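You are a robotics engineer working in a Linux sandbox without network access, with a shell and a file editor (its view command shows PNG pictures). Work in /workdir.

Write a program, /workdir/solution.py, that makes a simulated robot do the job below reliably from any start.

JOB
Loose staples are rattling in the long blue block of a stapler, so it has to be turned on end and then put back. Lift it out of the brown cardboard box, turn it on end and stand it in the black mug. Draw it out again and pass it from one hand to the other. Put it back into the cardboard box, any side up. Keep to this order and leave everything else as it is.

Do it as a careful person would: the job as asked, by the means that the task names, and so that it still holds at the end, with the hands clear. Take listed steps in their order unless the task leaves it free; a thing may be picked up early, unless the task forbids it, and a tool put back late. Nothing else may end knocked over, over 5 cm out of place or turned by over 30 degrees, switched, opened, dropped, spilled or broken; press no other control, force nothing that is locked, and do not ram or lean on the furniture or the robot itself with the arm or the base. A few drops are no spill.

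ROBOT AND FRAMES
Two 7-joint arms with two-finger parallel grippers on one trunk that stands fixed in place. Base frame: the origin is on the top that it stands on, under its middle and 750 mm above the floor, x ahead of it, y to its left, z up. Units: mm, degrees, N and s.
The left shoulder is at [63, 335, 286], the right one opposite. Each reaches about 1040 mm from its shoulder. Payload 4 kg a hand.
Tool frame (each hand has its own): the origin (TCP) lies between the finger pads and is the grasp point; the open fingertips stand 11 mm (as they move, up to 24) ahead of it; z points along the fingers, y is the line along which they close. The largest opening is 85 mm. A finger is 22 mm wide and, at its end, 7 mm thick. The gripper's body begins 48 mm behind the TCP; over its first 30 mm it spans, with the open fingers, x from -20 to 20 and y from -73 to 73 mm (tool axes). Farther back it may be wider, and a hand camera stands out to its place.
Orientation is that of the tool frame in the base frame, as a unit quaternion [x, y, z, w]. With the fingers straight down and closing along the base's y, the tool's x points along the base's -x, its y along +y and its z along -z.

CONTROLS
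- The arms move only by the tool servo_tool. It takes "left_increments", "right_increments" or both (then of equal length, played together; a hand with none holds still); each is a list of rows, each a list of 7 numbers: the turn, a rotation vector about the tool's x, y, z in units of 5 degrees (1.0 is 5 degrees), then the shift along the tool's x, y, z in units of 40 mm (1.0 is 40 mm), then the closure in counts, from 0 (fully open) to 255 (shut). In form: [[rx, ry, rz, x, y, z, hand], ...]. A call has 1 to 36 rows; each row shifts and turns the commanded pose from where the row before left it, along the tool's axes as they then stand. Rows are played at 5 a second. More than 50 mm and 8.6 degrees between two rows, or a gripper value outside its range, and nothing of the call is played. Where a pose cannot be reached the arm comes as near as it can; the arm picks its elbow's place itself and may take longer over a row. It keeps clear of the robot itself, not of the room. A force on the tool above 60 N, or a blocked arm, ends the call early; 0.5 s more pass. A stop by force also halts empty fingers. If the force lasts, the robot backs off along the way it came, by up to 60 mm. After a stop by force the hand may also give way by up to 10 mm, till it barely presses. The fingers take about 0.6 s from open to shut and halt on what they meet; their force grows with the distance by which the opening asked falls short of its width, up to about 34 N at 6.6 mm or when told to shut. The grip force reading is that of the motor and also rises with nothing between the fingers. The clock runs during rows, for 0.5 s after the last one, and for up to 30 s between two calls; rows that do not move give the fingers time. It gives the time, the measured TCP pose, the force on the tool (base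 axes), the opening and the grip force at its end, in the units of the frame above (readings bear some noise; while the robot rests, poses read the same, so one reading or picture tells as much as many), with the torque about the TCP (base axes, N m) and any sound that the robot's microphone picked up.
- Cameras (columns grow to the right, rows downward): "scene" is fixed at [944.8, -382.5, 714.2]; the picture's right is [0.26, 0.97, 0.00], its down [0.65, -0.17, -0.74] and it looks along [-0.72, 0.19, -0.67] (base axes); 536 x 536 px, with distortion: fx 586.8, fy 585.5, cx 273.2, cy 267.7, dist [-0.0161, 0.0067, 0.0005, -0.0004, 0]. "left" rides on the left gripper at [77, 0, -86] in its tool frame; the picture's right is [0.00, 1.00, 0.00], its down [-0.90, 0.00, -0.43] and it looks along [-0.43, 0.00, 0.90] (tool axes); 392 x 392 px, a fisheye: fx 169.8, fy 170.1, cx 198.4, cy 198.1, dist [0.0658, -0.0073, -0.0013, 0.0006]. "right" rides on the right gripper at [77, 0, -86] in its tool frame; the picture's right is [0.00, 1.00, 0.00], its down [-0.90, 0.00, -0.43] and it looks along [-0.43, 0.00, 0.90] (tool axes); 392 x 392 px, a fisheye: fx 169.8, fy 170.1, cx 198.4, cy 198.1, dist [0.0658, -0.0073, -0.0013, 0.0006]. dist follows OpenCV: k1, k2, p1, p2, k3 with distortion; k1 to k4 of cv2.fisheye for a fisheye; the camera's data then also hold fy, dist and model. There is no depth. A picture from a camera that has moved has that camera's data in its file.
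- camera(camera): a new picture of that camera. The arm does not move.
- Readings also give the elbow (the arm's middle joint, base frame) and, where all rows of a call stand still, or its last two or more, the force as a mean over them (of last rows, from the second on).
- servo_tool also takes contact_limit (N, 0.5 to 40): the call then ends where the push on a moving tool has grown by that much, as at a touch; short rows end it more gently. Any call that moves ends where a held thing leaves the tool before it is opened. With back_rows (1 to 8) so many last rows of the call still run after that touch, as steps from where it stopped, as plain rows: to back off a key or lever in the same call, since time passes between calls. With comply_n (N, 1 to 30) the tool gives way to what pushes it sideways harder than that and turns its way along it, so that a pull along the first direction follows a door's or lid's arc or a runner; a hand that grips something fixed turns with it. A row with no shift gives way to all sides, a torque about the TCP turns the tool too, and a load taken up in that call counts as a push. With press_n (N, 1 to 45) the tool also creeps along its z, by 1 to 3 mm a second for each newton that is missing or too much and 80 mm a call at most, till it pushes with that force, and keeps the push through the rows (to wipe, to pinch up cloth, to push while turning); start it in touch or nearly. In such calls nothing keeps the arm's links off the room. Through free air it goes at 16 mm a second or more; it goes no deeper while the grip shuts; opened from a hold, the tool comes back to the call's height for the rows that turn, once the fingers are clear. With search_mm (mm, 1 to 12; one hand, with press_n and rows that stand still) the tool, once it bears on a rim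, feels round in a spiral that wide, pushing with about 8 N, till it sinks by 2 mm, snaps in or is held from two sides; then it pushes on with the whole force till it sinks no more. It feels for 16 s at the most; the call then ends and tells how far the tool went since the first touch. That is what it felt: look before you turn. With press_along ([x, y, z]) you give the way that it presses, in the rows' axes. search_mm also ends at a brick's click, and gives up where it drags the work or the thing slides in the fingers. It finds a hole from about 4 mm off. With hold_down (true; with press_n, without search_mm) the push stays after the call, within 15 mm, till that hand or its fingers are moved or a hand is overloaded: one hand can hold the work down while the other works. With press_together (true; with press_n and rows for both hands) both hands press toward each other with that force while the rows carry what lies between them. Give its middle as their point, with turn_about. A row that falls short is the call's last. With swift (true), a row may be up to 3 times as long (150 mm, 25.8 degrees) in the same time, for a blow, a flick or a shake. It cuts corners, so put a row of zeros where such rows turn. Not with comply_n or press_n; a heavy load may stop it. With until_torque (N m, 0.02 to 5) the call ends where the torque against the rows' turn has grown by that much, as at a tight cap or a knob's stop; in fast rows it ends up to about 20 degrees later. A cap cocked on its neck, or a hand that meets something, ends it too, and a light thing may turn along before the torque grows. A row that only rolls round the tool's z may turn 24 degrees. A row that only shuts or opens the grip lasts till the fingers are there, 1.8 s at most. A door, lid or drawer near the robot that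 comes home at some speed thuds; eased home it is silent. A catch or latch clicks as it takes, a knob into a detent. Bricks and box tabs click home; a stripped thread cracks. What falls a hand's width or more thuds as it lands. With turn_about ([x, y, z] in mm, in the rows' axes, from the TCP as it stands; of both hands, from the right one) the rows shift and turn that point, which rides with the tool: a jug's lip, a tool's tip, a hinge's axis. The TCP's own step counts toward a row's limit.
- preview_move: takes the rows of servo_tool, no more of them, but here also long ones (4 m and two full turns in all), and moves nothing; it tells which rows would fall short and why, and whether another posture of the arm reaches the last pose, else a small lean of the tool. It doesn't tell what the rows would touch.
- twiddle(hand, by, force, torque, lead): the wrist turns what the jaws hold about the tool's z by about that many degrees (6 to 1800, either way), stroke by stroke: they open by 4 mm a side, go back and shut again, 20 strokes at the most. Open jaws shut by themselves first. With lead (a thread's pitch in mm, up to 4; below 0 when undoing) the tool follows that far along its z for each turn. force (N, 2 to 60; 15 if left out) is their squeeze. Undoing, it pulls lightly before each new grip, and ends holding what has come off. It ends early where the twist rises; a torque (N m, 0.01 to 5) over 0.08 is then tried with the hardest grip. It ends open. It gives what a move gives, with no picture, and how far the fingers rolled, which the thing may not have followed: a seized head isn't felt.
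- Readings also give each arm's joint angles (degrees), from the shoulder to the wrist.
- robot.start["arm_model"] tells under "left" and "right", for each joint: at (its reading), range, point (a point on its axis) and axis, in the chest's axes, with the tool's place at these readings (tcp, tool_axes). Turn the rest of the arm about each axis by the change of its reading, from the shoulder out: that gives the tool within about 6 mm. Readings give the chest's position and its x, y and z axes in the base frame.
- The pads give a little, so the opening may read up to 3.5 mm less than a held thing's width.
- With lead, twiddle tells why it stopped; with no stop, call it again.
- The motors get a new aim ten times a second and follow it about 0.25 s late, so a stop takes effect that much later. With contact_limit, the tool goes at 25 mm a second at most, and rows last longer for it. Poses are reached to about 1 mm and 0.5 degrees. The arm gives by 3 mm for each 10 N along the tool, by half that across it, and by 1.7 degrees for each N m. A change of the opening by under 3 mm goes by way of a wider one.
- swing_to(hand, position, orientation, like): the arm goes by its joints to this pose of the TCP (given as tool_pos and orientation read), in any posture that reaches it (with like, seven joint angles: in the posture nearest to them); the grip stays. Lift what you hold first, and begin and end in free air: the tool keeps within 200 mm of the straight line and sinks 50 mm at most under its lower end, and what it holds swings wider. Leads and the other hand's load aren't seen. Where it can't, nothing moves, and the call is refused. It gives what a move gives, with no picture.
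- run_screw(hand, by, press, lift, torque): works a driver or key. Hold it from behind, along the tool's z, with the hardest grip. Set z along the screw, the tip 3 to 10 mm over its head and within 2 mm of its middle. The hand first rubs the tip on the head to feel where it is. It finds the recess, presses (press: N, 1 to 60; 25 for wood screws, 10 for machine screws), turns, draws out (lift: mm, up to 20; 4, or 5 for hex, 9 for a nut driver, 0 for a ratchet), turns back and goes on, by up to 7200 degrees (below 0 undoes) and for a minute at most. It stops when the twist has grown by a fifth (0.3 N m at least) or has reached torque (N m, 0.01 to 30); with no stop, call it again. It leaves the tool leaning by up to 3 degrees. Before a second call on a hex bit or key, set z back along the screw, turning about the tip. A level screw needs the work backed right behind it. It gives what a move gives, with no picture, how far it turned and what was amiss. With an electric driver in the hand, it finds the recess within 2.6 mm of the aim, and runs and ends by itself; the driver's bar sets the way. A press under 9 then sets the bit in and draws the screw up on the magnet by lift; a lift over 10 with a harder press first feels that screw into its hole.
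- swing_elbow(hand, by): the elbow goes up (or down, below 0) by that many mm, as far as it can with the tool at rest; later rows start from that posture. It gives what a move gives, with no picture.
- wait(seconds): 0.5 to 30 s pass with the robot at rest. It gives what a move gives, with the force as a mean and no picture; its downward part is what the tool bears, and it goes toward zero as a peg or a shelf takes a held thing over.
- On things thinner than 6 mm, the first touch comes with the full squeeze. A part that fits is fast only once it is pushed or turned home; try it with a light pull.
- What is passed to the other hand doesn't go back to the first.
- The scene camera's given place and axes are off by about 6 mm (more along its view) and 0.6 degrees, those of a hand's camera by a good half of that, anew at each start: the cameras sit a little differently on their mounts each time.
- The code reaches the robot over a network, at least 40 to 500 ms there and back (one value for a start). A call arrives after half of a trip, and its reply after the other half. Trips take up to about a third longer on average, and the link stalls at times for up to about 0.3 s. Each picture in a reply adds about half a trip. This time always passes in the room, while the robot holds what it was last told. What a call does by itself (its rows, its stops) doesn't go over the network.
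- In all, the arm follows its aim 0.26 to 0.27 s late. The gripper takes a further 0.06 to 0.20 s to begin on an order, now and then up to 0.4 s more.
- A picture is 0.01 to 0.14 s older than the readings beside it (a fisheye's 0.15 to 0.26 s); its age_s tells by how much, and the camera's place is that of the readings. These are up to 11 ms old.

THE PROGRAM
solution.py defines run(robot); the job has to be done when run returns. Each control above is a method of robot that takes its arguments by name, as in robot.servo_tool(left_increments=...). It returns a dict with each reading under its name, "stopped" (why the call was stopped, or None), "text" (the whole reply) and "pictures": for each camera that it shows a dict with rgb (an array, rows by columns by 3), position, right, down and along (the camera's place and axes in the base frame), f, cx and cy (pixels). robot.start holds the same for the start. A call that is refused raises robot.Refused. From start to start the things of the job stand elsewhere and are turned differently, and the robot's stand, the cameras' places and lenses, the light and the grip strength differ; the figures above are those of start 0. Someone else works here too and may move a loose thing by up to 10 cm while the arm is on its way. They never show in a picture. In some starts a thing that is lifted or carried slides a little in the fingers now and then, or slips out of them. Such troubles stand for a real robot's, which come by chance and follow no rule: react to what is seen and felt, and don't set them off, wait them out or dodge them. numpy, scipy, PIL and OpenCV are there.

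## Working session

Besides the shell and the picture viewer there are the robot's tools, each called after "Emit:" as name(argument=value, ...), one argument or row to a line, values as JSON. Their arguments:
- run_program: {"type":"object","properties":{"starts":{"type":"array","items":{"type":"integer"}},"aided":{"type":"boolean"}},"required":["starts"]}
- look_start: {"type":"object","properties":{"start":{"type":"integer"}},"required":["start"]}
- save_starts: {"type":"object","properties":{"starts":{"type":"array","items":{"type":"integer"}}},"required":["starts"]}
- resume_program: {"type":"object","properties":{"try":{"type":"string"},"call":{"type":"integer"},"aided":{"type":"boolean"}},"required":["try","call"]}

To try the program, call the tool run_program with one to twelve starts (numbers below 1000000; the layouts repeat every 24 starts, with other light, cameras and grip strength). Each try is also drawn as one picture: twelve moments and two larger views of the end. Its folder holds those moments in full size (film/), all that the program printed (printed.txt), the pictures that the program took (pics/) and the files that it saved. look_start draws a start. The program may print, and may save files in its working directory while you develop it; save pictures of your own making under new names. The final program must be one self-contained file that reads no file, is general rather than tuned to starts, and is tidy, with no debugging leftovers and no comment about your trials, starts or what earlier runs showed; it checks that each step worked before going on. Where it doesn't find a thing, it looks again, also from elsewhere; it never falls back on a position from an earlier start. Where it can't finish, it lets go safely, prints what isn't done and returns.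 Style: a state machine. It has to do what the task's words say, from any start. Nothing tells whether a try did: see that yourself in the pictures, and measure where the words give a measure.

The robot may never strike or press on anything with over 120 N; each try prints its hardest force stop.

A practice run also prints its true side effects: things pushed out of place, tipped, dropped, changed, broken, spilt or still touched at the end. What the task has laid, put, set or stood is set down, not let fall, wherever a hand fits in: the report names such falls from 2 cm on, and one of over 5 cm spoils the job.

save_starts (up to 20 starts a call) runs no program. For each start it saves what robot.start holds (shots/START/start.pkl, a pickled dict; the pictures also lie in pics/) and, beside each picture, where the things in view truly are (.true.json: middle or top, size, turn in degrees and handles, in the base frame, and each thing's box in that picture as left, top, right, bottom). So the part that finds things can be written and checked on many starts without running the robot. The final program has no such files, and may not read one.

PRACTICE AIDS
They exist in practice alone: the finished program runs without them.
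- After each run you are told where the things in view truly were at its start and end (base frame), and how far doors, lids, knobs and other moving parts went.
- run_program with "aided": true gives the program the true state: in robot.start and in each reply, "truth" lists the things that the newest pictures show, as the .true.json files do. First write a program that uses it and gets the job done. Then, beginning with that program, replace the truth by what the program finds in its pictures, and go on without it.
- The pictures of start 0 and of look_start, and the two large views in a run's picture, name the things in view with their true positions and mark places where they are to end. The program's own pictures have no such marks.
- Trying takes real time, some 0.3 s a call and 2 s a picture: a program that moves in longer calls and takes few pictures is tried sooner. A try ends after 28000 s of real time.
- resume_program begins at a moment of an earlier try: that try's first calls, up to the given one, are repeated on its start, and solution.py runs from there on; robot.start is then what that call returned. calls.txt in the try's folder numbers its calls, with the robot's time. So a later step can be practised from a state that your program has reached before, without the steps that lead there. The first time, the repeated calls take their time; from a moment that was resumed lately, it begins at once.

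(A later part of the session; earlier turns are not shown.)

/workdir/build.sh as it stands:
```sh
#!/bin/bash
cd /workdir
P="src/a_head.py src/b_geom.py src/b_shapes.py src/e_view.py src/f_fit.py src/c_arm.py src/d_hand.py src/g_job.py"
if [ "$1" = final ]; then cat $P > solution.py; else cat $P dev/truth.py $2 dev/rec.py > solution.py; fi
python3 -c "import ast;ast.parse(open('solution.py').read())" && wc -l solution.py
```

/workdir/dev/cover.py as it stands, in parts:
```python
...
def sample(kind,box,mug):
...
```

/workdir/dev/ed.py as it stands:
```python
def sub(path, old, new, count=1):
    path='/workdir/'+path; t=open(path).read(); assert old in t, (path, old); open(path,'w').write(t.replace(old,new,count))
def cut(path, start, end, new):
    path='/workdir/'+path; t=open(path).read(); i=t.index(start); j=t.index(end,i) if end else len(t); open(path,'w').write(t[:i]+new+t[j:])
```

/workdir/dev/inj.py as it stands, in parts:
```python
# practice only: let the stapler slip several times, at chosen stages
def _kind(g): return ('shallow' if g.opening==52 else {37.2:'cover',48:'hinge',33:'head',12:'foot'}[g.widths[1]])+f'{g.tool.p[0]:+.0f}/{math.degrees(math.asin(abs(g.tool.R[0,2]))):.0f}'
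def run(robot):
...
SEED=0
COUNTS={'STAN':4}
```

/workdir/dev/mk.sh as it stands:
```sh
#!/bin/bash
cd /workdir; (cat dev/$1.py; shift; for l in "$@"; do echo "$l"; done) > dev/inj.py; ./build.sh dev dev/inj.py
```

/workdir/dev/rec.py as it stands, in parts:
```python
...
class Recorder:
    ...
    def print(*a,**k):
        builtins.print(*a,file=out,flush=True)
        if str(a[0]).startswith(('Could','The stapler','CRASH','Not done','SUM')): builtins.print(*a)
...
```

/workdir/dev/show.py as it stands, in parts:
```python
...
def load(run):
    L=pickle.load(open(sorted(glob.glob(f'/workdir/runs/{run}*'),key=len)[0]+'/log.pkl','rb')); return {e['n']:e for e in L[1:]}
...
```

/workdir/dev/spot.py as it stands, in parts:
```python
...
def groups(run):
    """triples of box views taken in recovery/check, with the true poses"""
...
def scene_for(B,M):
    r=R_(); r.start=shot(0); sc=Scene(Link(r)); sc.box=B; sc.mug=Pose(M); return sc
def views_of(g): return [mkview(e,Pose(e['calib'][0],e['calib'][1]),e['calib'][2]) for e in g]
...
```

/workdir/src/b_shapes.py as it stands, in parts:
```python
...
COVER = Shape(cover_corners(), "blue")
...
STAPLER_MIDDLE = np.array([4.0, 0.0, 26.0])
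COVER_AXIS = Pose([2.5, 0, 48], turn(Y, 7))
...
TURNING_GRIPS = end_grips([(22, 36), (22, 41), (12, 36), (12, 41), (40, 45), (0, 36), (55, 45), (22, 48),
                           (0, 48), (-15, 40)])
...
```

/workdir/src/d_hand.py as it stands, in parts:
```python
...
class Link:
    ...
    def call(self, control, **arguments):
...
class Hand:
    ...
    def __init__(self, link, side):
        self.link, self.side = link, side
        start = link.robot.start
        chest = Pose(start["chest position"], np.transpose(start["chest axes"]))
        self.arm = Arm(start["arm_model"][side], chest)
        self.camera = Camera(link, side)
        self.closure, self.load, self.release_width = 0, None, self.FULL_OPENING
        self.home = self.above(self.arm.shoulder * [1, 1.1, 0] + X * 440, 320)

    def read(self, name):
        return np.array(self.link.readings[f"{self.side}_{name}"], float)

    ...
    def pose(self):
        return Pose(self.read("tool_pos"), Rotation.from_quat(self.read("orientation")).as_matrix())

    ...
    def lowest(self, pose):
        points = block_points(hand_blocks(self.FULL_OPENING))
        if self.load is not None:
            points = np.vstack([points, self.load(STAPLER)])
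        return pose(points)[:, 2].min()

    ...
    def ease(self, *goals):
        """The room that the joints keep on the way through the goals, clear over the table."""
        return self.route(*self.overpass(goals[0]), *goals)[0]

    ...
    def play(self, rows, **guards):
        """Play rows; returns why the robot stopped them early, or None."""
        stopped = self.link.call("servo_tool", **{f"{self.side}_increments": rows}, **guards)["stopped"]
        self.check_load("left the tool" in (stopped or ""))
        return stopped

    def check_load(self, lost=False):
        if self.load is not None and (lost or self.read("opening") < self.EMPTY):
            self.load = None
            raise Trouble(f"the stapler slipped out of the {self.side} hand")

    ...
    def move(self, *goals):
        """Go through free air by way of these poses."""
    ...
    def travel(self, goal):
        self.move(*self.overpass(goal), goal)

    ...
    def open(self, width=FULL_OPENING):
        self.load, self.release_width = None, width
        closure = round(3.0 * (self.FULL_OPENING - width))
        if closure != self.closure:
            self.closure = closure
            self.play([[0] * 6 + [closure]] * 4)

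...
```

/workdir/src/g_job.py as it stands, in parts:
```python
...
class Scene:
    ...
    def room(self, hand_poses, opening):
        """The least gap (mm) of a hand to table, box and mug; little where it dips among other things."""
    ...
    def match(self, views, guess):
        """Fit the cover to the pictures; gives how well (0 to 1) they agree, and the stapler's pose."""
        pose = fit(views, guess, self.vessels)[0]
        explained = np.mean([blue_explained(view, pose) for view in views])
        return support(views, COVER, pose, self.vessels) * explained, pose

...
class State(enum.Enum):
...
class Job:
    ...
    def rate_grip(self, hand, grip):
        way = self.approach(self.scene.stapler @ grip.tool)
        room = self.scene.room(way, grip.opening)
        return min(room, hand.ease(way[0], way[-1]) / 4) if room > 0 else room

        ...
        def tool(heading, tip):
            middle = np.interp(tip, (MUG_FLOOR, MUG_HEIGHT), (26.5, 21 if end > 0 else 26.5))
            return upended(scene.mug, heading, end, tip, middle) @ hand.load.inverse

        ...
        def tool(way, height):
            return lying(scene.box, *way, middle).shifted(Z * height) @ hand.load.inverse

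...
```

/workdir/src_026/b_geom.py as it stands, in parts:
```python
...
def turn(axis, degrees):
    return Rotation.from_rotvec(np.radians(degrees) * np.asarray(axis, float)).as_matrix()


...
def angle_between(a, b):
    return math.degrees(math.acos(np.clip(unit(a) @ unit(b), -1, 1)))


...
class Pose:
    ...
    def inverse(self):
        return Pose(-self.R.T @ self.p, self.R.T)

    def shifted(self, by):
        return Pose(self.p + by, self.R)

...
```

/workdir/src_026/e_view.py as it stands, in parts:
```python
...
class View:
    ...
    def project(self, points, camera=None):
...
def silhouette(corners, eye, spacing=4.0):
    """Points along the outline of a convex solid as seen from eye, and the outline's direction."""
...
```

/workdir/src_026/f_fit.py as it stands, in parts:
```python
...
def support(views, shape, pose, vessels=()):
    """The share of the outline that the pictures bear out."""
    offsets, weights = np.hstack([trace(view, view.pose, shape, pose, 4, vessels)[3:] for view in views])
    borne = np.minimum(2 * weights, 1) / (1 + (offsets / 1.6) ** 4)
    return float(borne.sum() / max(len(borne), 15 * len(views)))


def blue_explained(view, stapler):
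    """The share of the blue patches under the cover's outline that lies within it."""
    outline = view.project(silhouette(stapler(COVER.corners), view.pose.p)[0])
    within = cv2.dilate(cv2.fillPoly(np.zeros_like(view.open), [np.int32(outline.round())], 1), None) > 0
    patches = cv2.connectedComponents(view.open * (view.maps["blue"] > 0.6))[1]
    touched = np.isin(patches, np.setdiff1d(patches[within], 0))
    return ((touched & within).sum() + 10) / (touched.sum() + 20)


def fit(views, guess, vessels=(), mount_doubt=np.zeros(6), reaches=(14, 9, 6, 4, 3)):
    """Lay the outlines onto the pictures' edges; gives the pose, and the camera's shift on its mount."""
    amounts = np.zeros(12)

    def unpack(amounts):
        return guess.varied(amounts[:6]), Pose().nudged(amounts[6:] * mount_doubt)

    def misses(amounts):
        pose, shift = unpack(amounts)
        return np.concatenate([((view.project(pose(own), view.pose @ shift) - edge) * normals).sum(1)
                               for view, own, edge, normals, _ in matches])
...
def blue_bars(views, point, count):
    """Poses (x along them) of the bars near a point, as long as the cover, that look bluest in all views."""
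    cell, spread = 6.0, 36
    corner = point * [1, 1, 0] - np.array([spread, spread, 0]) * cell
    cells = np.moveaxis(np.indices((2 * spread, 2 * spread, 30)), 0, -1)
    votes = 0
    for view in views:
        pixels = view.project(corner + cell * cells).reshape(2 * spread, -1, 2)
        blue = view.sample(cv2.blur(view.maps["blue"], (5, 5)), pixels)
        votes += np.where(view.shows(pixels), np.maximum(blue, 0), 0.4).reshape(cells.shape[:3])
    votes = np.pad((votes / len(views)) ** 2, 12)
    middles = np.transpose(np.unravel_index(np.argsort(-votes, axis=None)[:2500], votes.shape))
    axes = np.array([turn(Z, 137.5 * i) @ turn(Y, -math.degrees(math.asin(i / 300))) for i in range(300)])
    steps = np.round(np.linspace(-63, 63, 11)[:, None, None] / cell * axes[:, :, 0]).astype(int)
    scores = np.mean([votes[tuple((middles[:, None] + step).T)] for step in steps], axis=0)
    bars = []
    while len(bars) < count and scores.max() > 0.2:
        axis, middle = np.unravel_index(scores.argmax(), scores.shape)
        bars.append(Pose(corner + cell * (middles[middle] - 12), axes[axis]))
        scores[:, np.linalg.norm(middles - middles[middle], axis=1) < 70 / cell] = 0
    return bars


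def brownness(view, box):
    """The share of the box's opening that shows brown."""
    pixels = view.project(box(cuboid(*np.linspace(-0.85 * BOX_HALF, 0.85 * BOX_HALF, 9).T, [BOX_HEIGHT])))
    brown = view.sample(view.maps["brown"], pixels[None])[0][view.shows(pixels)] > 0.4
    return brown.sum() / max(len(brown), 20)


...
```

```bash
cd /workdir && cat dev/lib.py dev/rec.py dev/truth.py; time python3 dev/spot.py '028*' '027*'
```

```text
import pickle, glob, os, sys, json
for f in sorted(glob.glob('/workdir/src/[a-g]_*.py')): exec(open(f).read())
exec(open('/workdir/dev/truth.py').read())
np.set_printoptions(precision=2,suppress=True,linewidth=160)
def shot(s):
    d=pickle.load(open(f'/workdir/shots/{s}/start.pkl','rb')); T=[]
    for c in ('scene','left','right'): T+=json.load(open(f'/workdir/shots/{s}/pics/000_{c}.true.json'))['things']
    d['truth']=T; return d
def tile(ims,cols,out='/workdir/dev/c.png'):
    ims=list(ims)
    while len(ims)%cols: ims.append(ims[0]*0)
    cv2.imwrite(out,np.vstack([np.hstack(ims[i:i+cols]) for i in range(0,len(ims),cols)]))
def hand_pose(st,side): return Pose(st[side+'_tool_pos'],Rotation.from_quat(st[side+'_orientation']).as_matrix())
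def balance(pic):
    v=View(pic); g=np.stack(np.meshgrid(np.arange(250,700,5.),np.arange(-400,100,5.),[0.]),-1)[:,:,0]
    px=v.project(g); c=v.sample(v.rgb,px)[v.shows(px)&((px[...,1]<230)|(not v.fisheye))]; cl=np.median(c,0); return np.clip(cl.mean()/cl,.8,1.25)
def mkview(e,mount=Pose(),gains=(1,1,1)):
    cam=e['cam']; bl=[]
    if cam!='scene':
        P=hand_pose(e['state'],cam); bl=[P(cuboid(*b)) for b in hand_blocks(e['state'][cam+'_opening'])[:7]]
    return View(e['reply']['pictures'][cam],mount,gains,bl)
def draw(v,items,size=392):
    im=np.clip(v.rgb,0,255).astype(np.uint8)[...,::-1].copy(); im[v.open==0]//=2
    k=size/len(im); im=cv2.resize(im,(size,size))
    for shape,pose,col in items:
        pts,_=silhouette(pose(shape.corners),v.pose.p,3)
        for p in (v.project(pts)+.5)*k-.5: cv2.circle(im,tuple(int(round(x)) for x in p),0,col,-1)
    return im

# ---- development recorder (not part of the final program)
import pickle, traceback, time as _time
JOB=[]
_init=Job.__init__
def _i(s,r): _init(s,r); JOB.append(s)
Job.__init__=_i
def _where():
    return '/'.join(f.name for f in traceback.extract_stack() if f.name in('survey','pick_up','stand_in_mug','pass_over','put_back','check','recover','give_up','find_mug','find_box','calibrate','find_stapler','track_stapler','track_load'))
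class Recorder:
    def __init__(s,robot):
        s._r=robot; s.start=robot.start; s.Refused=robot.Refused; s.log=[]; s.state=dict(robot.start); s.n=0; s.truth=None; s.worst={}
        s.log.append(dict(n=0,note='start',reply=dict(robot.start),state={}))
    def compare(s):
        if not s.truth or not JOB: return
        sc=JOB[0].scene; t=s.truth; s.truth=None; out=[]
        S,M,B=true_stapler(t),true_mug(t),true_box(t)
        if S is not None:
            out.append(f'S* {S.p.round()} {S.R[:,0].round(2)} {S.R[:,2].round(2)} arm {[x["now"] for x in t if x["name"]=="stapler arm"]}')
            if sc.stapler is not None and ('track' in s.note): out.append(f'dS {S.offset_to(sc.stapler).round(1)}'); s.worst['S']=max(s.worst.get('S',0),round(float(S.gap(sc.stapler)[0]),1))
            for h in sc.hands:
                if h.load is not None:
                    g=S.inverse@h.pose; out.append(f'grip {g.p.round()} {math.degrees(math.atan2(g.R[0,2],-g.R[2,2])):.0f}')
        if M is not None and sc.mug is not None: out.append(f'dM {(sc.mug.p-M)[:2].round(1)}')
        if B is not None and sc.box is not None: out.append(f'dB {(sc.box.p-B.p)[:2].round(1)}')
        print('     ',*out)
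    def __getattr__(s,name):
        def f(**kw):
            s.compare()
            r=getattr(s._r,name)(**kw); s.n+=1
            s.state.update({k:v for k,v in r.items() if k not in('pictures','truth','text','arm_model')})
            if name=='camera':
                s.note=_where(); s.truth=r.get('truth'); print(f'  #{s.n} see',kw['camera'],s.note)
                cam={c.name:((c.mount or Pose()).p,(c.mount or Pose()).R,c.gains) for c in [h.camera for h in JOB[0].scene.hands]+[JOB[0].scene.camera]}[kw['camera']] if JOB else None
                s.log.append(dict(n=s.n,note=s.note,cam=kw['camera'],reply=r,calib=cam,state={k:v for k,v in s.state.items() if k not in('pictures','truth','text','arm_model')}))
            elif name!='preview_move':
                h=kw.get('hand') or ('left' if 'left_increments' in kw else 'right')
                g=lambda k:s.state[h+'_'+k]
                print(f"  #{s.n} {s.state['clock']:.0f} {name[:3]} {h[0]} n={len(kw.get(h+'_increments',[]))} p={[round(x) for x in g('tool_pos')]} F={g('force')} op={g('opening')} J={[round(j) for j in g('joint angles')]} ez={g('elbow')[2]:.0f}".replace(', ',' '), ('STOP: '+r['stopped'].split('; the commanded')[0].split('): ')[-1][:60]) if r['stopped'] else '', *[f'{k}: {v}' for k,v in r.items() if 'sound' in k or 'short' in k or 'heard' in k])
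                s.worst['ez']=min(s.worst.get('ez',999),round(g('elbow')[2]))
            return r
        return f
_run=run
_move=Hand.move; EASE=[]
def _m(s,*g): EASE.append((round(s.route(*g)[0]),_where())); return _move(s,*g)
Hand.move=_m
def run(robot):
    global print
    import builtins
    np.set_printoptions(suppress=True)
    out=open('log.txt','w')
    def print(*a,**k):
        builtins.print(*a,file=out,flush=True)
        if str(a[0]).startswith(('Could','The stapler','CRASH','Not done','SUM')): builtins.print(*a)
    rec=Recorder(robot)
    try: _run(rec)
    except Exception: print('CRASH',traceback.format_exc())
    finally:
        print('SUM',rec.n,'calls',round(rec.state['clock']),'s',rec.worst,min(EASE))
        pickle.dump(rec.log,open('log.pkl','wb'))
def true_stapler(truth):
    T={t['name']:t for t in truth}
    if 'stapler' not in T or 'stapler arm' not in T: return None
    a=T['stapler arm']; s=T['stapler']
    y=-unit(a['axis'])
    L=np.array([[0,0,16],[59,0,24],[2,0,41],[-40,0,56.]]); W=np.array([s['centre'],a['pivot'],a['centre'],a['handles'][0]])
    R=Rotation.align_vectors(np.r_[W-W.mean(0),[y*150]],np.r_[L-L.mean(0),[Y*150]])[0].as_matrix()
    return Pose(W.mean(0)-R@L.mean(0),R)
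def true_mug(truth):
    T={t['name']:t for t in truth}
    if 'mug' not in T: return None
    m=T['mug']; return np.array(m['centre'])*[1,1,0]-turn(Z,m['yaw'])@X*19
def true_box(truth):
    T={t['name']:t for t in truth}
    if 'packing box' not in T: return None
    m=T['packing box']; return Pose(np.array(m['centre'])*[1,1,0],turn(Z,m['yaw']))
def side_grip(u,n,th):
    return Pose([u,0,n],turn(Y,-th)@np.diag([1.,-1,-1]))
uns/028_start0 95 true up [-0.39  0.    0.92] found [-0.55  0.15  0.82] 21 share true 0.96
uns/028_start0 121 true up [-0.46  0.01  0.89] found [ 0.71 -0.52  0.47] 182 share true 0.95
uns/028_start0 138 true up [-0.46  0.01  0.89] found [-0.53  0.05  0.85] 12 share true 0.96
uns/028_start3 97 true up [-0.38  0.    0.93] found None 999 share true 0.98
18 [  1.   1.   1.   2.   2.   3.   4.   4.   5.   5.   5.   6.   6.   9.  12.  21. 182. 999.]
real	0m40.118s
user	0m39.422s
sys	0m3.238s
```

```bash
cd /workdir && cat > dev/t22.py <<'EOF'
__name__='x'
exec(open('/workdir/dev/spot.py').read())
import time
for run in sorted(glob.glob('/workdir/runs/028*')):
    for g,S,B,M in groups(run):
        sc=scene_for(B,M); V=views_of(g); pt=B.p if g[0]['note'].endswith('find_box') else S.p
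        C=S@COVER_AXIS
        bars=blue_bars(V,pt,3)
        print(run[-8:],g[0]['n'],'up',S.R[2],[(C.inverse(b.p).round(),round(min(angle_between(b.R[:,0],C.R[:,0]),angle_between(-b.R[:,0],C.R[:,0])))) for b in bars])
EOF
python3 dev/t22.py
```

```text
8_start0 44 up [-0.  0.  1.] [(array([15., -1., -2.]), 39), (array([-45.,  -1.,  39.]), 57), (array([-47.,  -1., -40.]), 28)]
8_start0 70 up [-0.33  0.    0.94] [(array([ 9., -8., -4.]), 11), (array([-60.,  -9.,  16.]), 38), (array([ 73.,  -1., -39.]), 20)]
8_start0 95 up [-0.39  0.    0.92] [(array([19., -1., -8.]), 34), (array([-35.,   5.,  38.]), 16), (array([-43.,  -3., -44.]), 47)]
8_start0 121 up [-0.46  0.01  0.89] [(array([25.,  3.,  1.]), 41), (array([-39.,  -4.,  30.]), 18), (array([-16.,   1., -56.]), 80)]
8_start0 138 up [-0.46  0.01  0.89] [(array([18.,  3., 11.]), 29), (array([-51., -11.,   7.]), 29), (array([ 75.,  -3., -30.]), 46)]
8_start3 45 up [0. 0. 1.] [(array([  4., -11., -10.]), 1), (array([-55.,   1.,  32.]), 57), (array([ 68.,  -4., -38.]), 39)]
8_start3 72 up [-0.33 -0.    0.94] [(array([  9.,  -5., -23.]), 11), (array([-50.,   0.,  15.]), 20), (array([ 78.,   2., -29.]), 30)]
8_start3 97 up [-0.38  0.    0.93] [(array([26.,  1., -3.]), 42), (array([-32.,   1.,  40.]), 23), (array([ -6.,   1., -69.]), 46)]
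8_start3 103 up [-0.38  0.    0.93] [(array([ 8., -6., -7.]), 8), (array([-53.,  -0.,  28.]), 17), (array([ 74.,  -5., -39.]), 17)]
8_start8 46 up [0. 0. 1.] [(array([  5., -11., -22.]), 11), (array([-38.,   1.,  34.]), 36), (array([-66.,  -5., -30.]), 11)]
8_start8 66 up [0. 0. 1.] [(array([  8., -11.,  -9.]), 1), (array([-52.,   1.,  32.]), 57), (array([-55.,  -5., -41.]), 40)]
8_start8 92 up [-0.34 -0.01  0.94] [(array([-0., -8., -8.]), 10), (array([-70., -10.,  10.]), 42), (array([ 70.,  -7., -27.]), 19)]
```

View /tmp/a.png

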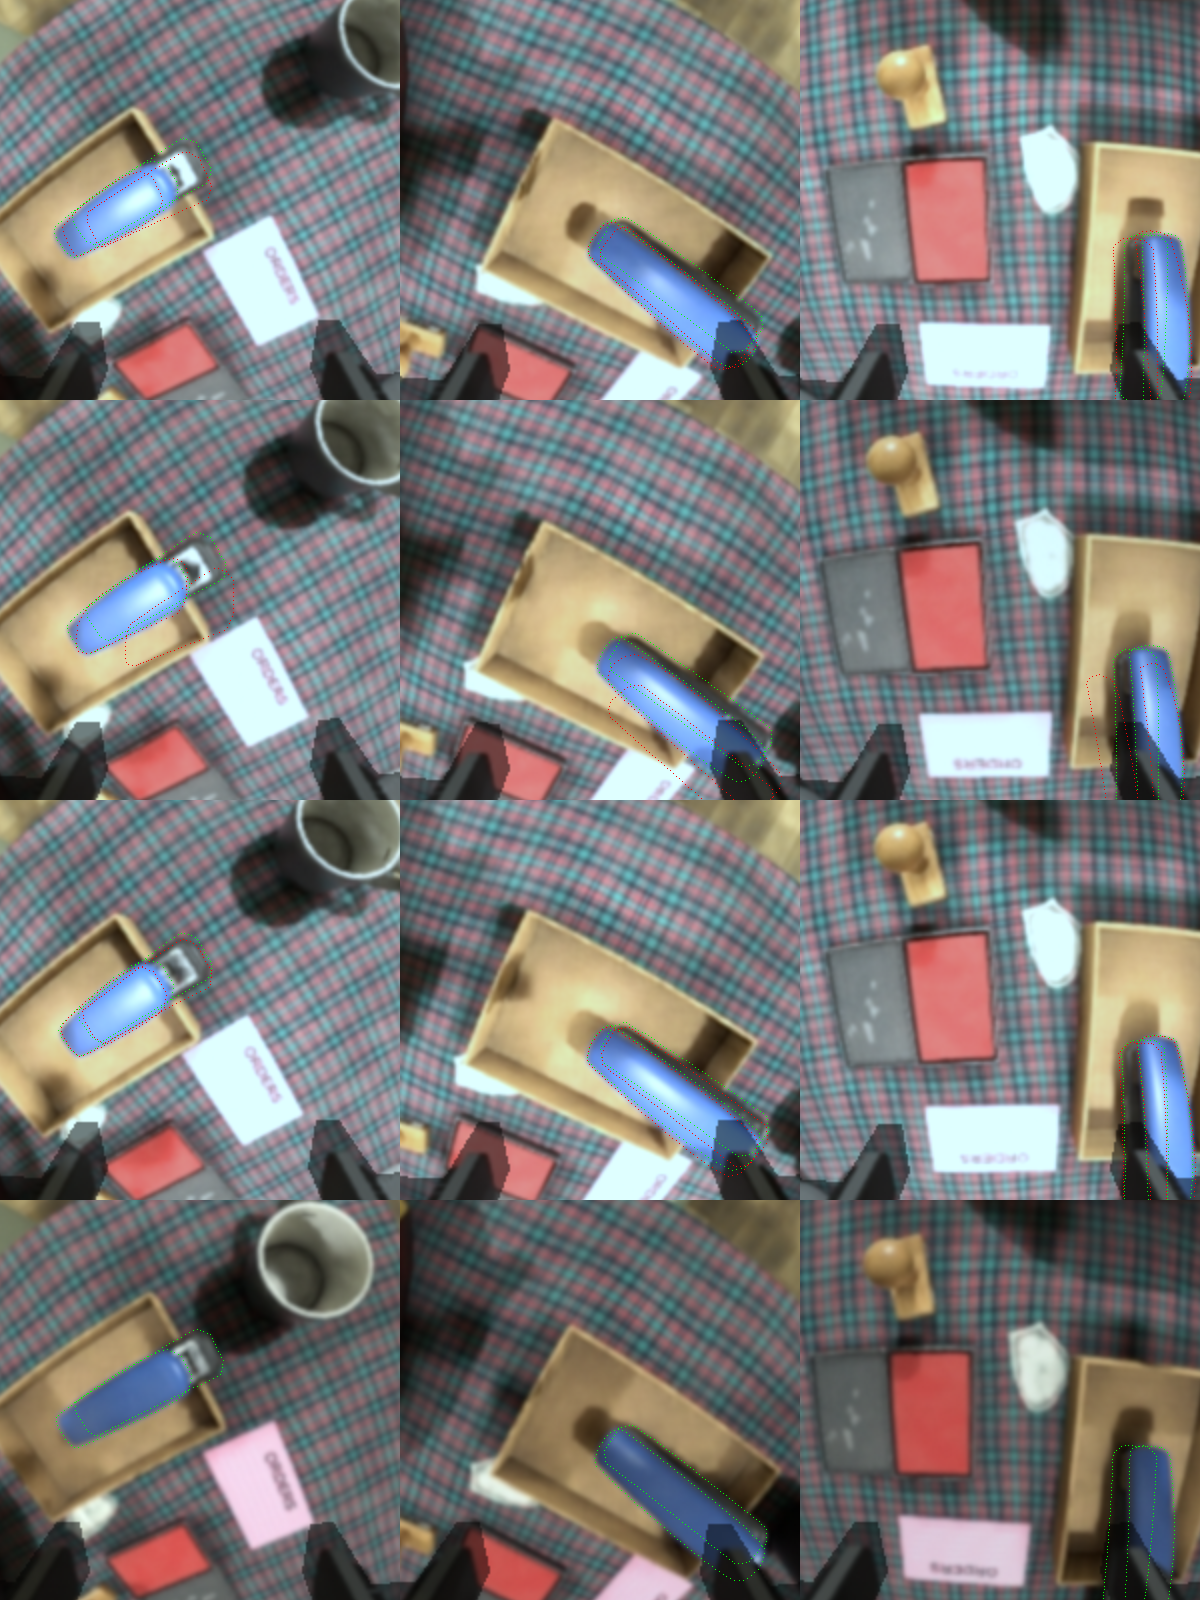

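```bash
cd /workdir && cat > /tmp/e.py <<'EOF'
exec(open('/workdir/dev/ed.py').read())
sub('src/f_fit.py','''        blue = view.sample(cv2.blur(view.maps["blue"], (5, 5)), pixels)
''','''        without_glints = cv2.morphologyEx(view.maps["blue"], cv2.MORPH_CLOSE, np.ones((7, 7)))
        blue = view.sample(cv2.blur(without_glints, (5, 5)), pixels)
''')
cut('src/f_fit.py','''    bars = []
    while len(bars) < count''','''

def brownness''','''
    def bar(axis, middle):
        return Pose(corner + cell * (middles[middle] - 12), axes[axis])

    def rating(index):
        return scores[index] ** 0.5 * blue_explained(views, bar(*index) @ COVER_AXIS.inverse)

    while count and scores.max() > 0.2:
        bluest = [(axis, row.argmax()) for axis, row in enumerate(scores) if row.max() > 0.7 * scores.max()]
        axis, middle = max(bluest, key=rating)
        yield bar(axis, middle)
        scores[:, np.linalg.norm(middles - middles[middle], axis=1) < 70 / cell] = 0
        count -= 1
''')
cut('src/f_fit.py','def blue_explained','''

def fit(''','''def blue_explained(views, stapler):
    """The share of the blue patches under the cover's outline that lies within it."""
    shares = []
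    for view in views:
        outline = view.project(silhouette(stapler(COVER.corners), view.pose.p)[0])
        within = cv2.dilate(cv2.fillPoly(np.zeros_like(view.open), [np.int32(outline.round())], 1), None) > 0
        patches = cv2.connectedComponents(view.open * (view.maps["blue"] > 0.6))[1]
        inside = np.bincount(patches[within], minlength=patches.max() + 1)[1:]
        shares.append((inside.sum() + 10) / (np.bincount(patches.ravel())[1:][inside > 0].sum() + 20))
    return np.mean(shares)
''')
sub('src/g_job.py','''        explained = np.mean([blue_explained(view, pose) for view in views])
        return support(views, COVER, pose, self.vessels) * explained, pose''','''        return support(views, COVER, pose, self.vessels) * blue_explained(views, pose), pose''')
EOF
python3 /tmp/e.py; cat dev/ed.py; sed -n '/^def blue_bars/,/^def brownness/p' src/f_fit.py; time python3 dev/t22.py
```

```text
def sub(path, old, new, count=1):
    path='/workdir/'+path; t=open(path).read(); assert old in t, (path, old); open(path,'w').write(t.replace(old,new,count))
def cut(path, start, end, new):
    path='/workdir/'+path; t=open(path).read(); i=t.index(start); j=t.index(end,i) if end else len(t); open(path,'w').write(t[:i]+new+t[j:])
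def blue_bars(views, point, count):
    """Poses (x along them) of the bars near a point, as long as the cover, that look bluest in all views."""
    cell, spread = 6.0, 36
    corner = point * [1, 1, 0] - np.array([spread, spread, 0]) * cell
    cells = np.moveaxis(np.indices((2 * spread, 2 * spread, 30)), 0, -1)
    votes = 0
    for view in views:
        pixels = view.project(corner + cell * cells).reshape(2 * spread, -1, 2)
        without_glints = cv2.morphologyEx(view.maps["blue"], cv2.MORPH_CLOSE, np.ones((7, 7)))
        blue = view.sample(cv2.blur(without_glints, (5, 5)), pixels)
        votes += np.where(view.shows(pixels), np.maximum(blue, 0), 0.4).reshape(cells.shape[:3])
    votes = np.pad((votes / len(views)) ** 2, 12)
    middles = np.transpose(np.unravel_index(np.argsort(-votes, axis=None)[:2500], votes.shape))
    axes = np.array([turn(Z, 137.5 * i) @ turn(Y, -math.degrees(math.asin(i / 300))) for i in range(300)])
    steps = np.round(np.linspace(-63, 63, 11)[:, None, None] / cell * axes[:, :, 0]).astype(int)
    scores = np.mean([votes[tuple((middles[:, None] + step).T)] for step in steps], axis=0)

    def bar(axis, middle):
        return Pose(corner + cell * (middles[middle] - 12), axes[axis])

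    def rating(index):
        return scores[index] ** 0.5 * blue_explained(views, bar(*index) @ COVER_AXIS.inverse)

    while count and scores.max() > 0.2:
        bluest = [(axis, row.argmax()) for axis, row in enumerate(scores) if row.max() > 0.7 * scores.max()]
        axis, middle = max(bluest, key=rating)
        yield bar(axis, middle)
        scores[:, np.linalg.norm(middles - middles[middle], axis=1) < 70 / cell] = 0
        count -= 1


def brownness(view, box):
8_start0 44 up [-0.  0.  1.] [(array([ 3., -1., -4.]), 8), (array([ 67.,  -7., -32.]), 26), (array([-62.,  -1.,  31.]), 11)]
8_start0 70 up [-0.33  0.    0.94] [(array([ 1., -2., -1.]), 6), (array([ 68.,  -1., -28.]), 20), (array([-58.,   4.,  37.]), 11)]
8_start0 95 up [-0.39  0.    0.92] [(array([ 3., -7., -3.]), 6), (array([ 64.,   0., -37.]), 16), (array([-56.,  -2.,  39.]), 14)]
8_start0 121 up [-0.46  0.01  0.89] [(array([ 7., -4., -4.]), 3), (array([-50.,   2.,  36.]), 3), (array([ 70.,   3., -34.]), 11)]
8_start0 138 up [-0.46  0.01  0.89] [(array([-0.,  2.,  5.]), 10), (array([ 57.,   3., -35.]), 8), (array([-64.,  -4.,  35.]), 10)]
8_start3 45 up [0. 0. 1.] [(array([  4.,  -5., -10.]), 8), (array([-60.,   1.,  19.]), 1), (array([ 72.,   2., -25.]), 18)]
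8_start3 72 up [-0.33 -0.    0.94] [(array([ 1., -5., -7.]), 8), (array([-64.,   0.,  29.]), 26), (array([ 68.,  -4., -34.]), 2)]
8_start3 97 up [-0.38  0.    0.93] [(array([  6.,  -5., -15.]), 5), (array([-48.,  -5.,  31.]), 15), (array([ 76.,  -5., -30.]), 7)]
8_start3 103 up [-0.38  0.    0.93] [(array([ 8., -6., -7.]), 8), (array([-53.,  -0.,  28.]), 8), (array([ 76.,  -5., -30.]), 7)]
8_start8 46 up [0. 0. 1.] [(array([ 3.,  1., -4.]), 9), (array([-40.,  -5.,  52.]), 43), (array([ 67.,  -5., -32.]), 18)]
8_start8 66 up [0. 0. 1.] [(array([ 8., -5., -9.]), 9), (array([-56.,   1.,  19.]), 1), (array([ -1., -11.,  62.]), 60)]
8_start8 92 up [-0.34 -0.01  0.94] [(array([ 5., -2., -6.]), 6), (array([-62.,  -3.,  21.]), 6), (array([ 72.,  -1., -33.]), 2)]
real	0m26.510s
user	0m32.127s
sys	0m12.281s
```

```bash
cd /workdir && ls runs | sed 's/_start.*//' | uniq -c | tr '\n' ' '; nproc; (time python3 dev/spot.py '028*' '027*') 2>&1 | tail -8; (time python3 dev/spot.py '020*' '021*' '022*' '023*' '024*') 2>&1 | tail -12
```

```text
      1 003       1 004       1 005       1 006       1 007       1 008      12 009       1 010       1 011       1 012       1 013      10 014       6 015       4 016       7 017       6 018      12 019       6 020       6 021       6 022       6 023      12 024      12 025      12 026       2 027       4 028 2
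18 [1. 1. 2. 2. 2. 2. 3. 4. 4. 5. 5. 5. 5. 5. 6. 6. 6. 9.]

real	0m42.907s
user	0m43.921s
sys	0m6.715s
Traceback (most recent call last):
  File "/workdir/dev/spot.py", line 21, in <module>
    for g,S,B,M in groups(run):
                   ~~~~~~^^^^^
  File "/workdir/dev/spot.py", line 4, in groups
    L=[e for e in pickle.load(open(run+'/log.pkl','rb'))[1:] if e['cam']!='scene']; out=[]; i=0
                              ~~~~^^^^^^^^^^^^^^^^^^^^^
FileNotFoundError: [Errno 2] No such file or directory: '/workdir/runs/020_start1/log.pkl'

real	0m0.903s
user	0m1.035s
sys	0m0.097s
```

```bash
cd /workdir && cat > dev/exp_slips.py <<'EOF'

# practice only: let the stapler slip several times, at chosen stages
def _kind(g): return ('shallow' if g.opening==52 else {37.2:'cover',48:'hinge',33:'head',12:'foot'}[g.widths[1]])+f'{g.tool.p[0]:+.0f}/{math.degrees(math.asin(abs(g.tool.R[0,2]))):.0f}'
ROLLS=(0,40,-40,65,-65); PITCH=(-25,40); SPREAD=22
def run(robot):
    rng=np.random.default_rng(int(sum(robot.start['pictures']['scene']['position'])*10)%100000+SEED)
    job=Job(robot); sc=job.scene; link=sc.camera.link; job.MOST_VISITS=12
    left=dict(COUNTS)
    def slip(h):
        S=h.pose@h.load
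        if abs(S.R[2,0])<.7:
            for _ in range(30):
                sg=-np.sign(h.load.inverse.p[0])
                R=turn(Z,rng.normal()*15)@S.R@turn(Y,sg*rng.uniform(*PITCH))@turn(X,rng.choice(ROLLS))
                P=Pose(sc.box.p+np.r_[rng.normal(size=2)*SPREAD,0],R)@Pose(-STAPLER_MIDDLE)@h.load.inverse
                P=P.shifted(Z*(rng.uniform(62,85)-h.lowest(P)))
                if h.ease(P)>12 and sc.room([P],85)>5: h.travel(P); break
        else: h.move(h.pose.shifted(-Z*rng.uniform(0,20)))
        link.call('servo_tool',**{h.side+'_increments':[[0]*6+[90]]*7})
        link.call('servo_tool',**{h.side+'_increments':[[0]*6+[255]]*5})
        if h.read('opening')>3: link.call('servo_tool',**{h.side+'_increments':[[0]*6+[20]]*4+[[0,0,0,*(h.pose.R.T@Z*.4-Z*.6),20]]*3+[[0]*6+[255]]*5})
        h.check_load(True)
    _lift=job.lift; _choose=job.choose_grip
    def choose_grip(h):
        S=sc.stapler; head=['SUM',job.to_do[0].name[:4],'at',sc.box.inverse(S(STAPLER_MIDDLE)).round().astype(int),'up',S.R[2].round(2)]
        try: g=_choose(h)
        except Trouble: print(*head); raise
        print(*head,_kind(g),round(float(job.rate_grip(h,g)),1))
        return g
    def lift(h,g):
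        k=job.to_do[0].name[:4]; home=job.to_do[0] is not State.STAND_IN_MUG or (g in TURNING_GRIPS)
        _lift(h,g)
        if left.get(k,0)>0 and home:
            left[k]-=1; slip(h)
    _put=job.put_back
    def put_back():
        if left.get('TAKE',0)>0: left['TAKE']-=1; slip(job.taker)
        return _put()
    job.lift=lift; job.choose_grip=choose_grip; job.put_back=put_back
    job.run()
EOF
dev/mk.sh exp_slips "SEED=1" "COUNTS={'STAN':2}"
```

```text
1441 solution.py
```

Emit:
run_program(
  starts=[2,5,10,14],
  aided=true,
)

```text
start 2: the program ran to its end; ended at 298 s after 133 calls; force stops 0; side effects: stapler was dropped, not set down; stapler was let fall 11 cm into its place; picture: runs/029_start2/film.png
truly, at the start (base frame, mm): stapler middle [460.0, -30.0, 20.0], turned 90.0 degrees; mug middle [331.0, -364.0, 48.0], turned 135.0 degrees; packing box middle [460.0, -30.0, 25.0], turned 90.0 degrees; stapler arm middle [460.0, -29.0, 45.0], turned to -0.0 degrees (shut 0.0, open 9.0); wooden stick middle [388.0, 221.0, 70.0], turned 158.0 degrees; fruit bread pack middle [369.0, 227.0, 30.0], turned -135.0 degrees; cracker pack middle [522.0, 295.0, 27.0], turned 165.0 degrees; wafer pack middle [448.0, 280.0, 20.0], turned 155.0 degrees; rubber stamp middle [270.0, 70.0, 39.0], turned 100.0 degrees; wooden bowl middle [440.0, 298.0, 31.0], turned 90.0 degrees; plain sheet middle [537.0, 367.0, 58.0]
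truly, at the end (base frame, mm): stapler middle [467.0, -15.0, 20.0], turned 88.0 degrees; mug middle [331.0, -364.0, 48.0], turned 135.0 degrees; packing box middle [469.0, -16.0, 25.0], turned 88.0 degrees; plain sheet middle [537.0, 367.0, 58.0]; drink sachet middle [459.0, 386.0, 48.0], turned 89.0 degrees; drink sachet middle [461.0, 386.0, 31.0], turned 92.0 degrees; drink sachet middle [462.0, 388.0, 23.0], turned 89.0 degrees; cracker pack middle [522.0, 295.0, 27.0], turned 165.0 degrees; wooden stick middle [388.0, 221.0, 70.0], turned 158.0 degrees; drink sachet middle [463.0, 386.0, 14.0], turned 86.0 degrees; wooden bowl middle [440.0, 298.0, 31.0], turned 90.0 degrees; wafer pack middle [448.0, 280.0, 20.0], turned 155.0 degrees; cake pack middle [361.0, 347.0, 31.0], turned 150.0 degrees; fruit bread pack middle [369.0, 227.0, 30.0], turned -135.0 degrees; pressed-flat bag blank middle [528.0, 501.0, 4.0]; printed sheet middle [524.0, 548.0, 3.0]
truly, parts that move: stapler arm turns from 0 (shut) to 9 (open) degrees: -0 at the start, -0 to 0.2 on the way, -0 at the end
SUM STAN at [ 3  0 30] up [0. 0. 1.] cover-36/22 4.9
Could not take up the stapler: the stapler slipped out of the right hand.
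SUM STAN at [-3 -4 29] up [-0. -0.  1.] cover-36/22 4.4
Could not take up the stapler: the stapler slipped out of the right hand.
SUM STAN at [-41 -21  54] up [-0.38 -0.02  0.92] cover-36/22 7.7
SUM PASS at [-367  110   78] up [-1.   -0.01  0.01] cover-42/55 3.2
SUM 133 calls 298 s {'ez': 540, 'S': 6.7} (15, 'recover/find_mug')

start 5: the program ran to its end; ended at 288 s after 129 calls; force stops 0; side effects: stapler was dropped, not set down; stapler was let fall 9 cm into its place; picture: runs/029_start5/film.png
truly, at the start (base frame, mm): stapler middle [460.0, -30.0, 20.0], turned 90.0 degrees; mug middle [599.0, -239.0, 48.0], turned -180.0 degrees; packing box middle [460.0, -30.0, 25.0], turned 90.0 degrees; wooden stick middle [388.0, 221.0, 70.0], turned 158.0 degrees; index card middle [310.0, -180.0, 1.0], turned 178.0 degrees; stapler arm middle [460.0, -28.0, 45.0], turned to -0.0 degrees (shut 0.0, open 9.0); rubber stamp middle [270.0, 70.0, 39.0], turned 100.0 degrees; fruit bread pack middle [369.0, 227.0, 30.0], turned -135.0 degrees; ink pad middle [250.0, -40.0, 8.0], turned 90.0 degrees; wafer pack middle [448.0, 280.0, 20.0], turned 155.0 degrees; wooden bowl middle [440.0, 298.0, 31.0], turned 90.0 degrees
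truly, at the end (base frame, mm): stapler middle [471.0, -28.0, 20.0], turned 96.0 degrees; mug middle [599.0, -239.0, 48.0], turned -180.0 degrees; packing box middle [469.0, -28.0, 25.0], turned 95.0 degrees; plain sheet middle [537.0, 367.0, 58.0]; drink sachet middle [459.0, 386.0, 48.0], turned 89.0 degrees; drink sachet middle [461.0, 386.0, 31.0], turned 92.0 degrees; drink sachet middle [462.0, 388.0, 23.0], turned 89.0 degrees; cracker pack middle [522.0, 295.0, 27.0], turned 165.0 degrees; wooden stick middle [388.0, 221.0, 70.0], turned 158.0 degrees; drink sachet middle [463.0, 386.0, 14.0], turned 86.0 degrees; wooden bowl middle [440.0, 298.0, 31.0], turned 90.0 degrees; wafer pack middle [448.0, 280.0, 20.0], turned 155.0 degrees; cake pack middle [361.0, 347.0, 31.0], turned 150.0 degrees; fruit bread pack middle [369.0, 227.0, 30.0], turned -135.0 degrees; printed sheet middle [524.0, 548.0, 3.0]; tub lid middle [220.0, 418.0, 74.0], turned 83.0 degrees
truly, parts that move: stapler arm turns from 0 (shut) to 9 (open) degrees: -0 at the start, -0 to 0.6 on the way, -0 at the end
SUM STAN at [ 3  0 31] up [0. 0. 1.] cover-36/22 7.7
Could not take up the stapler: the stapler slipped out of the right hand.
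SUM STAN at [-21  -8  52] up [-0.32  0.01  0.95] cover-36/22 7.3
Could not take up the stapler: the stapler slipped out of the right hand.
SUM STAN at [  1 -16  30] up [ 0. -0.  1.] cover-36/22 4.5
SUM PASS at [-222 -130   78] up [-1.    0.   -0.01] cover-42/40 4.9
SUM 129 calls 288 s {'ez': 498, 'S': 4.6} (24, 'survey/find_box')

start 10: the program ran to its end; ended at 313 s after 145 calls; force stops 0; side effects: none; picture: runs/029_start10/film.png
truly, at the start (base frame, mm): stapler middle [460.0, -30.0, 20.0], turned 90.0 degrees; mug middle [560.0, -270.0, 48.0], turned -23.0 degrees; packing box middle [460.0, -30.0, 25.0], turned 90.0 degrees; stapler arm middle [460.0, -29.0, 45.0], turned to -0.0 degrees (shut 0.0, open 9.0); index card middle [310.0, -180.0, 1.0], turned 178.0 degrees; wooden stick middle [388.0, 221.0, 70.0], turned 158.0 degrees; ink pad middle [250.0, -40.0, 8.0], turned 90.0 degrees; rubber stamp middle [270.0, 70.0, 39.0], turned 100.0 degrees; fruit bread pack middle [369.0, 227.0, 30.0], turned -135.0 degrees
truly, at the end (base frame, mm): stapler middle [466.0, -55.0, 20.0], turned 92.0 degrees; mug middle [560.0, -270.0, 48.0], turned -23.0 degrees; packing box middle [466.0, -56.0, 25.0], turned 92.0 degrees; plain sheet middle [537.0, 367.0, 58.0]; drink sachet middle [459.0, 386.0, 48.0], turned 89.0 degrees; drink sachet middle [461.0, 386.0, 31.0], turned 92.0 degrees; drink sachet middle [462.0, 388.0, 23.0], turned 89.0 degrees; cracker pack middle [522.0, 295.0, 27.0], turned 165.0 degrees; drink sachet middle [463.0, 386.0, 14.0], turned 86.0 degrees; wooden stick middle [388.0, 221.0, 70.0], turned 158.0 degrees; wooden bowl middle [440.0, 298.0, 31.0], turned 90.0 degrees; wafer pack middle [448.0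, 280.0, 20.0], turned 155.0 degrees; cake pack middle [361.0, 347.0, 31.0], turned 150.0 degrees; pressed-flat bag blank middle [528.0, 501.0, 4.0]; fruit bread pack middle [369.0, 227.0, 30.0], turned -135.0 degrees; printed sheet middle [524.0, 548.0, 3.0]
truly, parts that move: stapler arm turns from 0 (shut) to 9 (open) degrees: -0 at the start, -0 to 0.3 on the way, -0 at the end
SUM STAN at [ 3  0 31] up [0. 0. 1.] cover-36/22 6.8
Could not take up the stapler: the stapler slipped out of the right hand.
SUM STAN at [-67  -4  67] up [-0.57  0.03  0.82] cover-36/22 7.3
Could not take up the stapler: the stapler slipped out of the right hand.
SUM STAN at [-46 -17  57] up [-0.4   0.18  0.9 ] cover-36/22 7.1
Could not take up the stapler: the stapler slipped out of the right hand.
SUM STAN at [-45 -20  57] up [-0.4   0.15  0.9 ] cover-36/22 6.9
SUM PASS at [-208  -74   78] up [-1.   -0.01  0.01] cover-42/55 3.7
SUM 145 calls 313 s {'ez': 531, 'S': 4.5} (23, 'survey/find_box')

start 14: the program ran to its end; ended at 294 s after 103 calls; force stops 0; side effects: none; picture: runs/029_start14/film.png
truly, at the start (base frame, mm): stapler middle [510.0, -30.0, 20.0], turned 90.0 degrees; mug middle [518.0, -382.0, 48.0], turned -10.0 degrees; packing box middle [510.0, -30.0, 25.0], turned 90.0 degrees; stapler arm middle [510.0, -28.0, 45.0], turned to -0.0 degrees (shut 0.0, open 9.0); index card middle [360.0, -180.0, 1.0], turned 178.0 degrees; wooden stick middle [438.0, 221.0, 70.0], turned 158.0 degrees; rubber stamp middle [320.0, 70.0, 39.0], turned 100.0 degrees; ink pad middle [300.0, -40.0, 8.0], turned 90.0 degrees; fruit bread pack middle [419.0, 227.0, 30.0], turned -135.0 degrees; wafer pack middle [498.0, 280.0, 20.0], turned 155.0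 degrees
truly, at the end (base frame, mm): stapler middle [497.0, -33.0, 20.0], turned -90.0 degrees; mug middle [518.0, -382.0, 48.0], turned -10.0 degrees; packing box middle [499.0, -33.0, 25.0], turned 89.0 degrees; drink sachet middle [509.0, 386.0, 48.0], turned 89.0 degrees; plain sheet middle [587.0, 367.0, 58.0]; drink sachet middle [511.0, 386.0, 31.0], turned 92.0 degrees; wooden stick middle [438.0, 221.0, 70.0], turned 158.0 degrees; drink sachet middle [512.0, 388.0, 23.0], turned 89.0 degrees; cake pack middle [411.0, 347.0, 31.0], turned 150.0 degrees; drink sachet middle [513.0, 386.0, 14.0], turned 86.0 degrees; wooden bowl middle [490.0, 298.0, 31.0], turned 90.0 degrees; cracker pack middle [572.0, 295.0, 27.0], turned 165.0 degrees; wafer pack middle [498.0, 280.0, 20.0], turned 155.0 degrees; fruit bread pack middle [419.0, 227.0, 30.0], turned -135.0 degrees; tub lid middle [270.0, 418.0, 74.0], turned 83.0 degrees; ice cream tub middle [270.0, 418.0, 38.0], turned 83.0 degrees
truly, parts that move: stapler arm turns from 0 (shut) to 9 (open) degrees: -0 at the start, -0 to 0.5 on the way, -0 at the end
SUM STAN at [ 4  0 29] up [ 0. -0.  1.] cover-36/22 5.7
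Could not take up the stapler: the stapler slipped out of the right hand.
SUM STAN at [ 9 19 23] up [ 0.   -1.    0.01] hinge+63/5 4.5
SUM PASS at [-351   -8   86] up [ 1.   -0.01 -0.01] cover+48/70 6.4
SUM 103 calls 294 s {'ez': 451, 'S': 3.9} (18, 'recover/find_mug')
```

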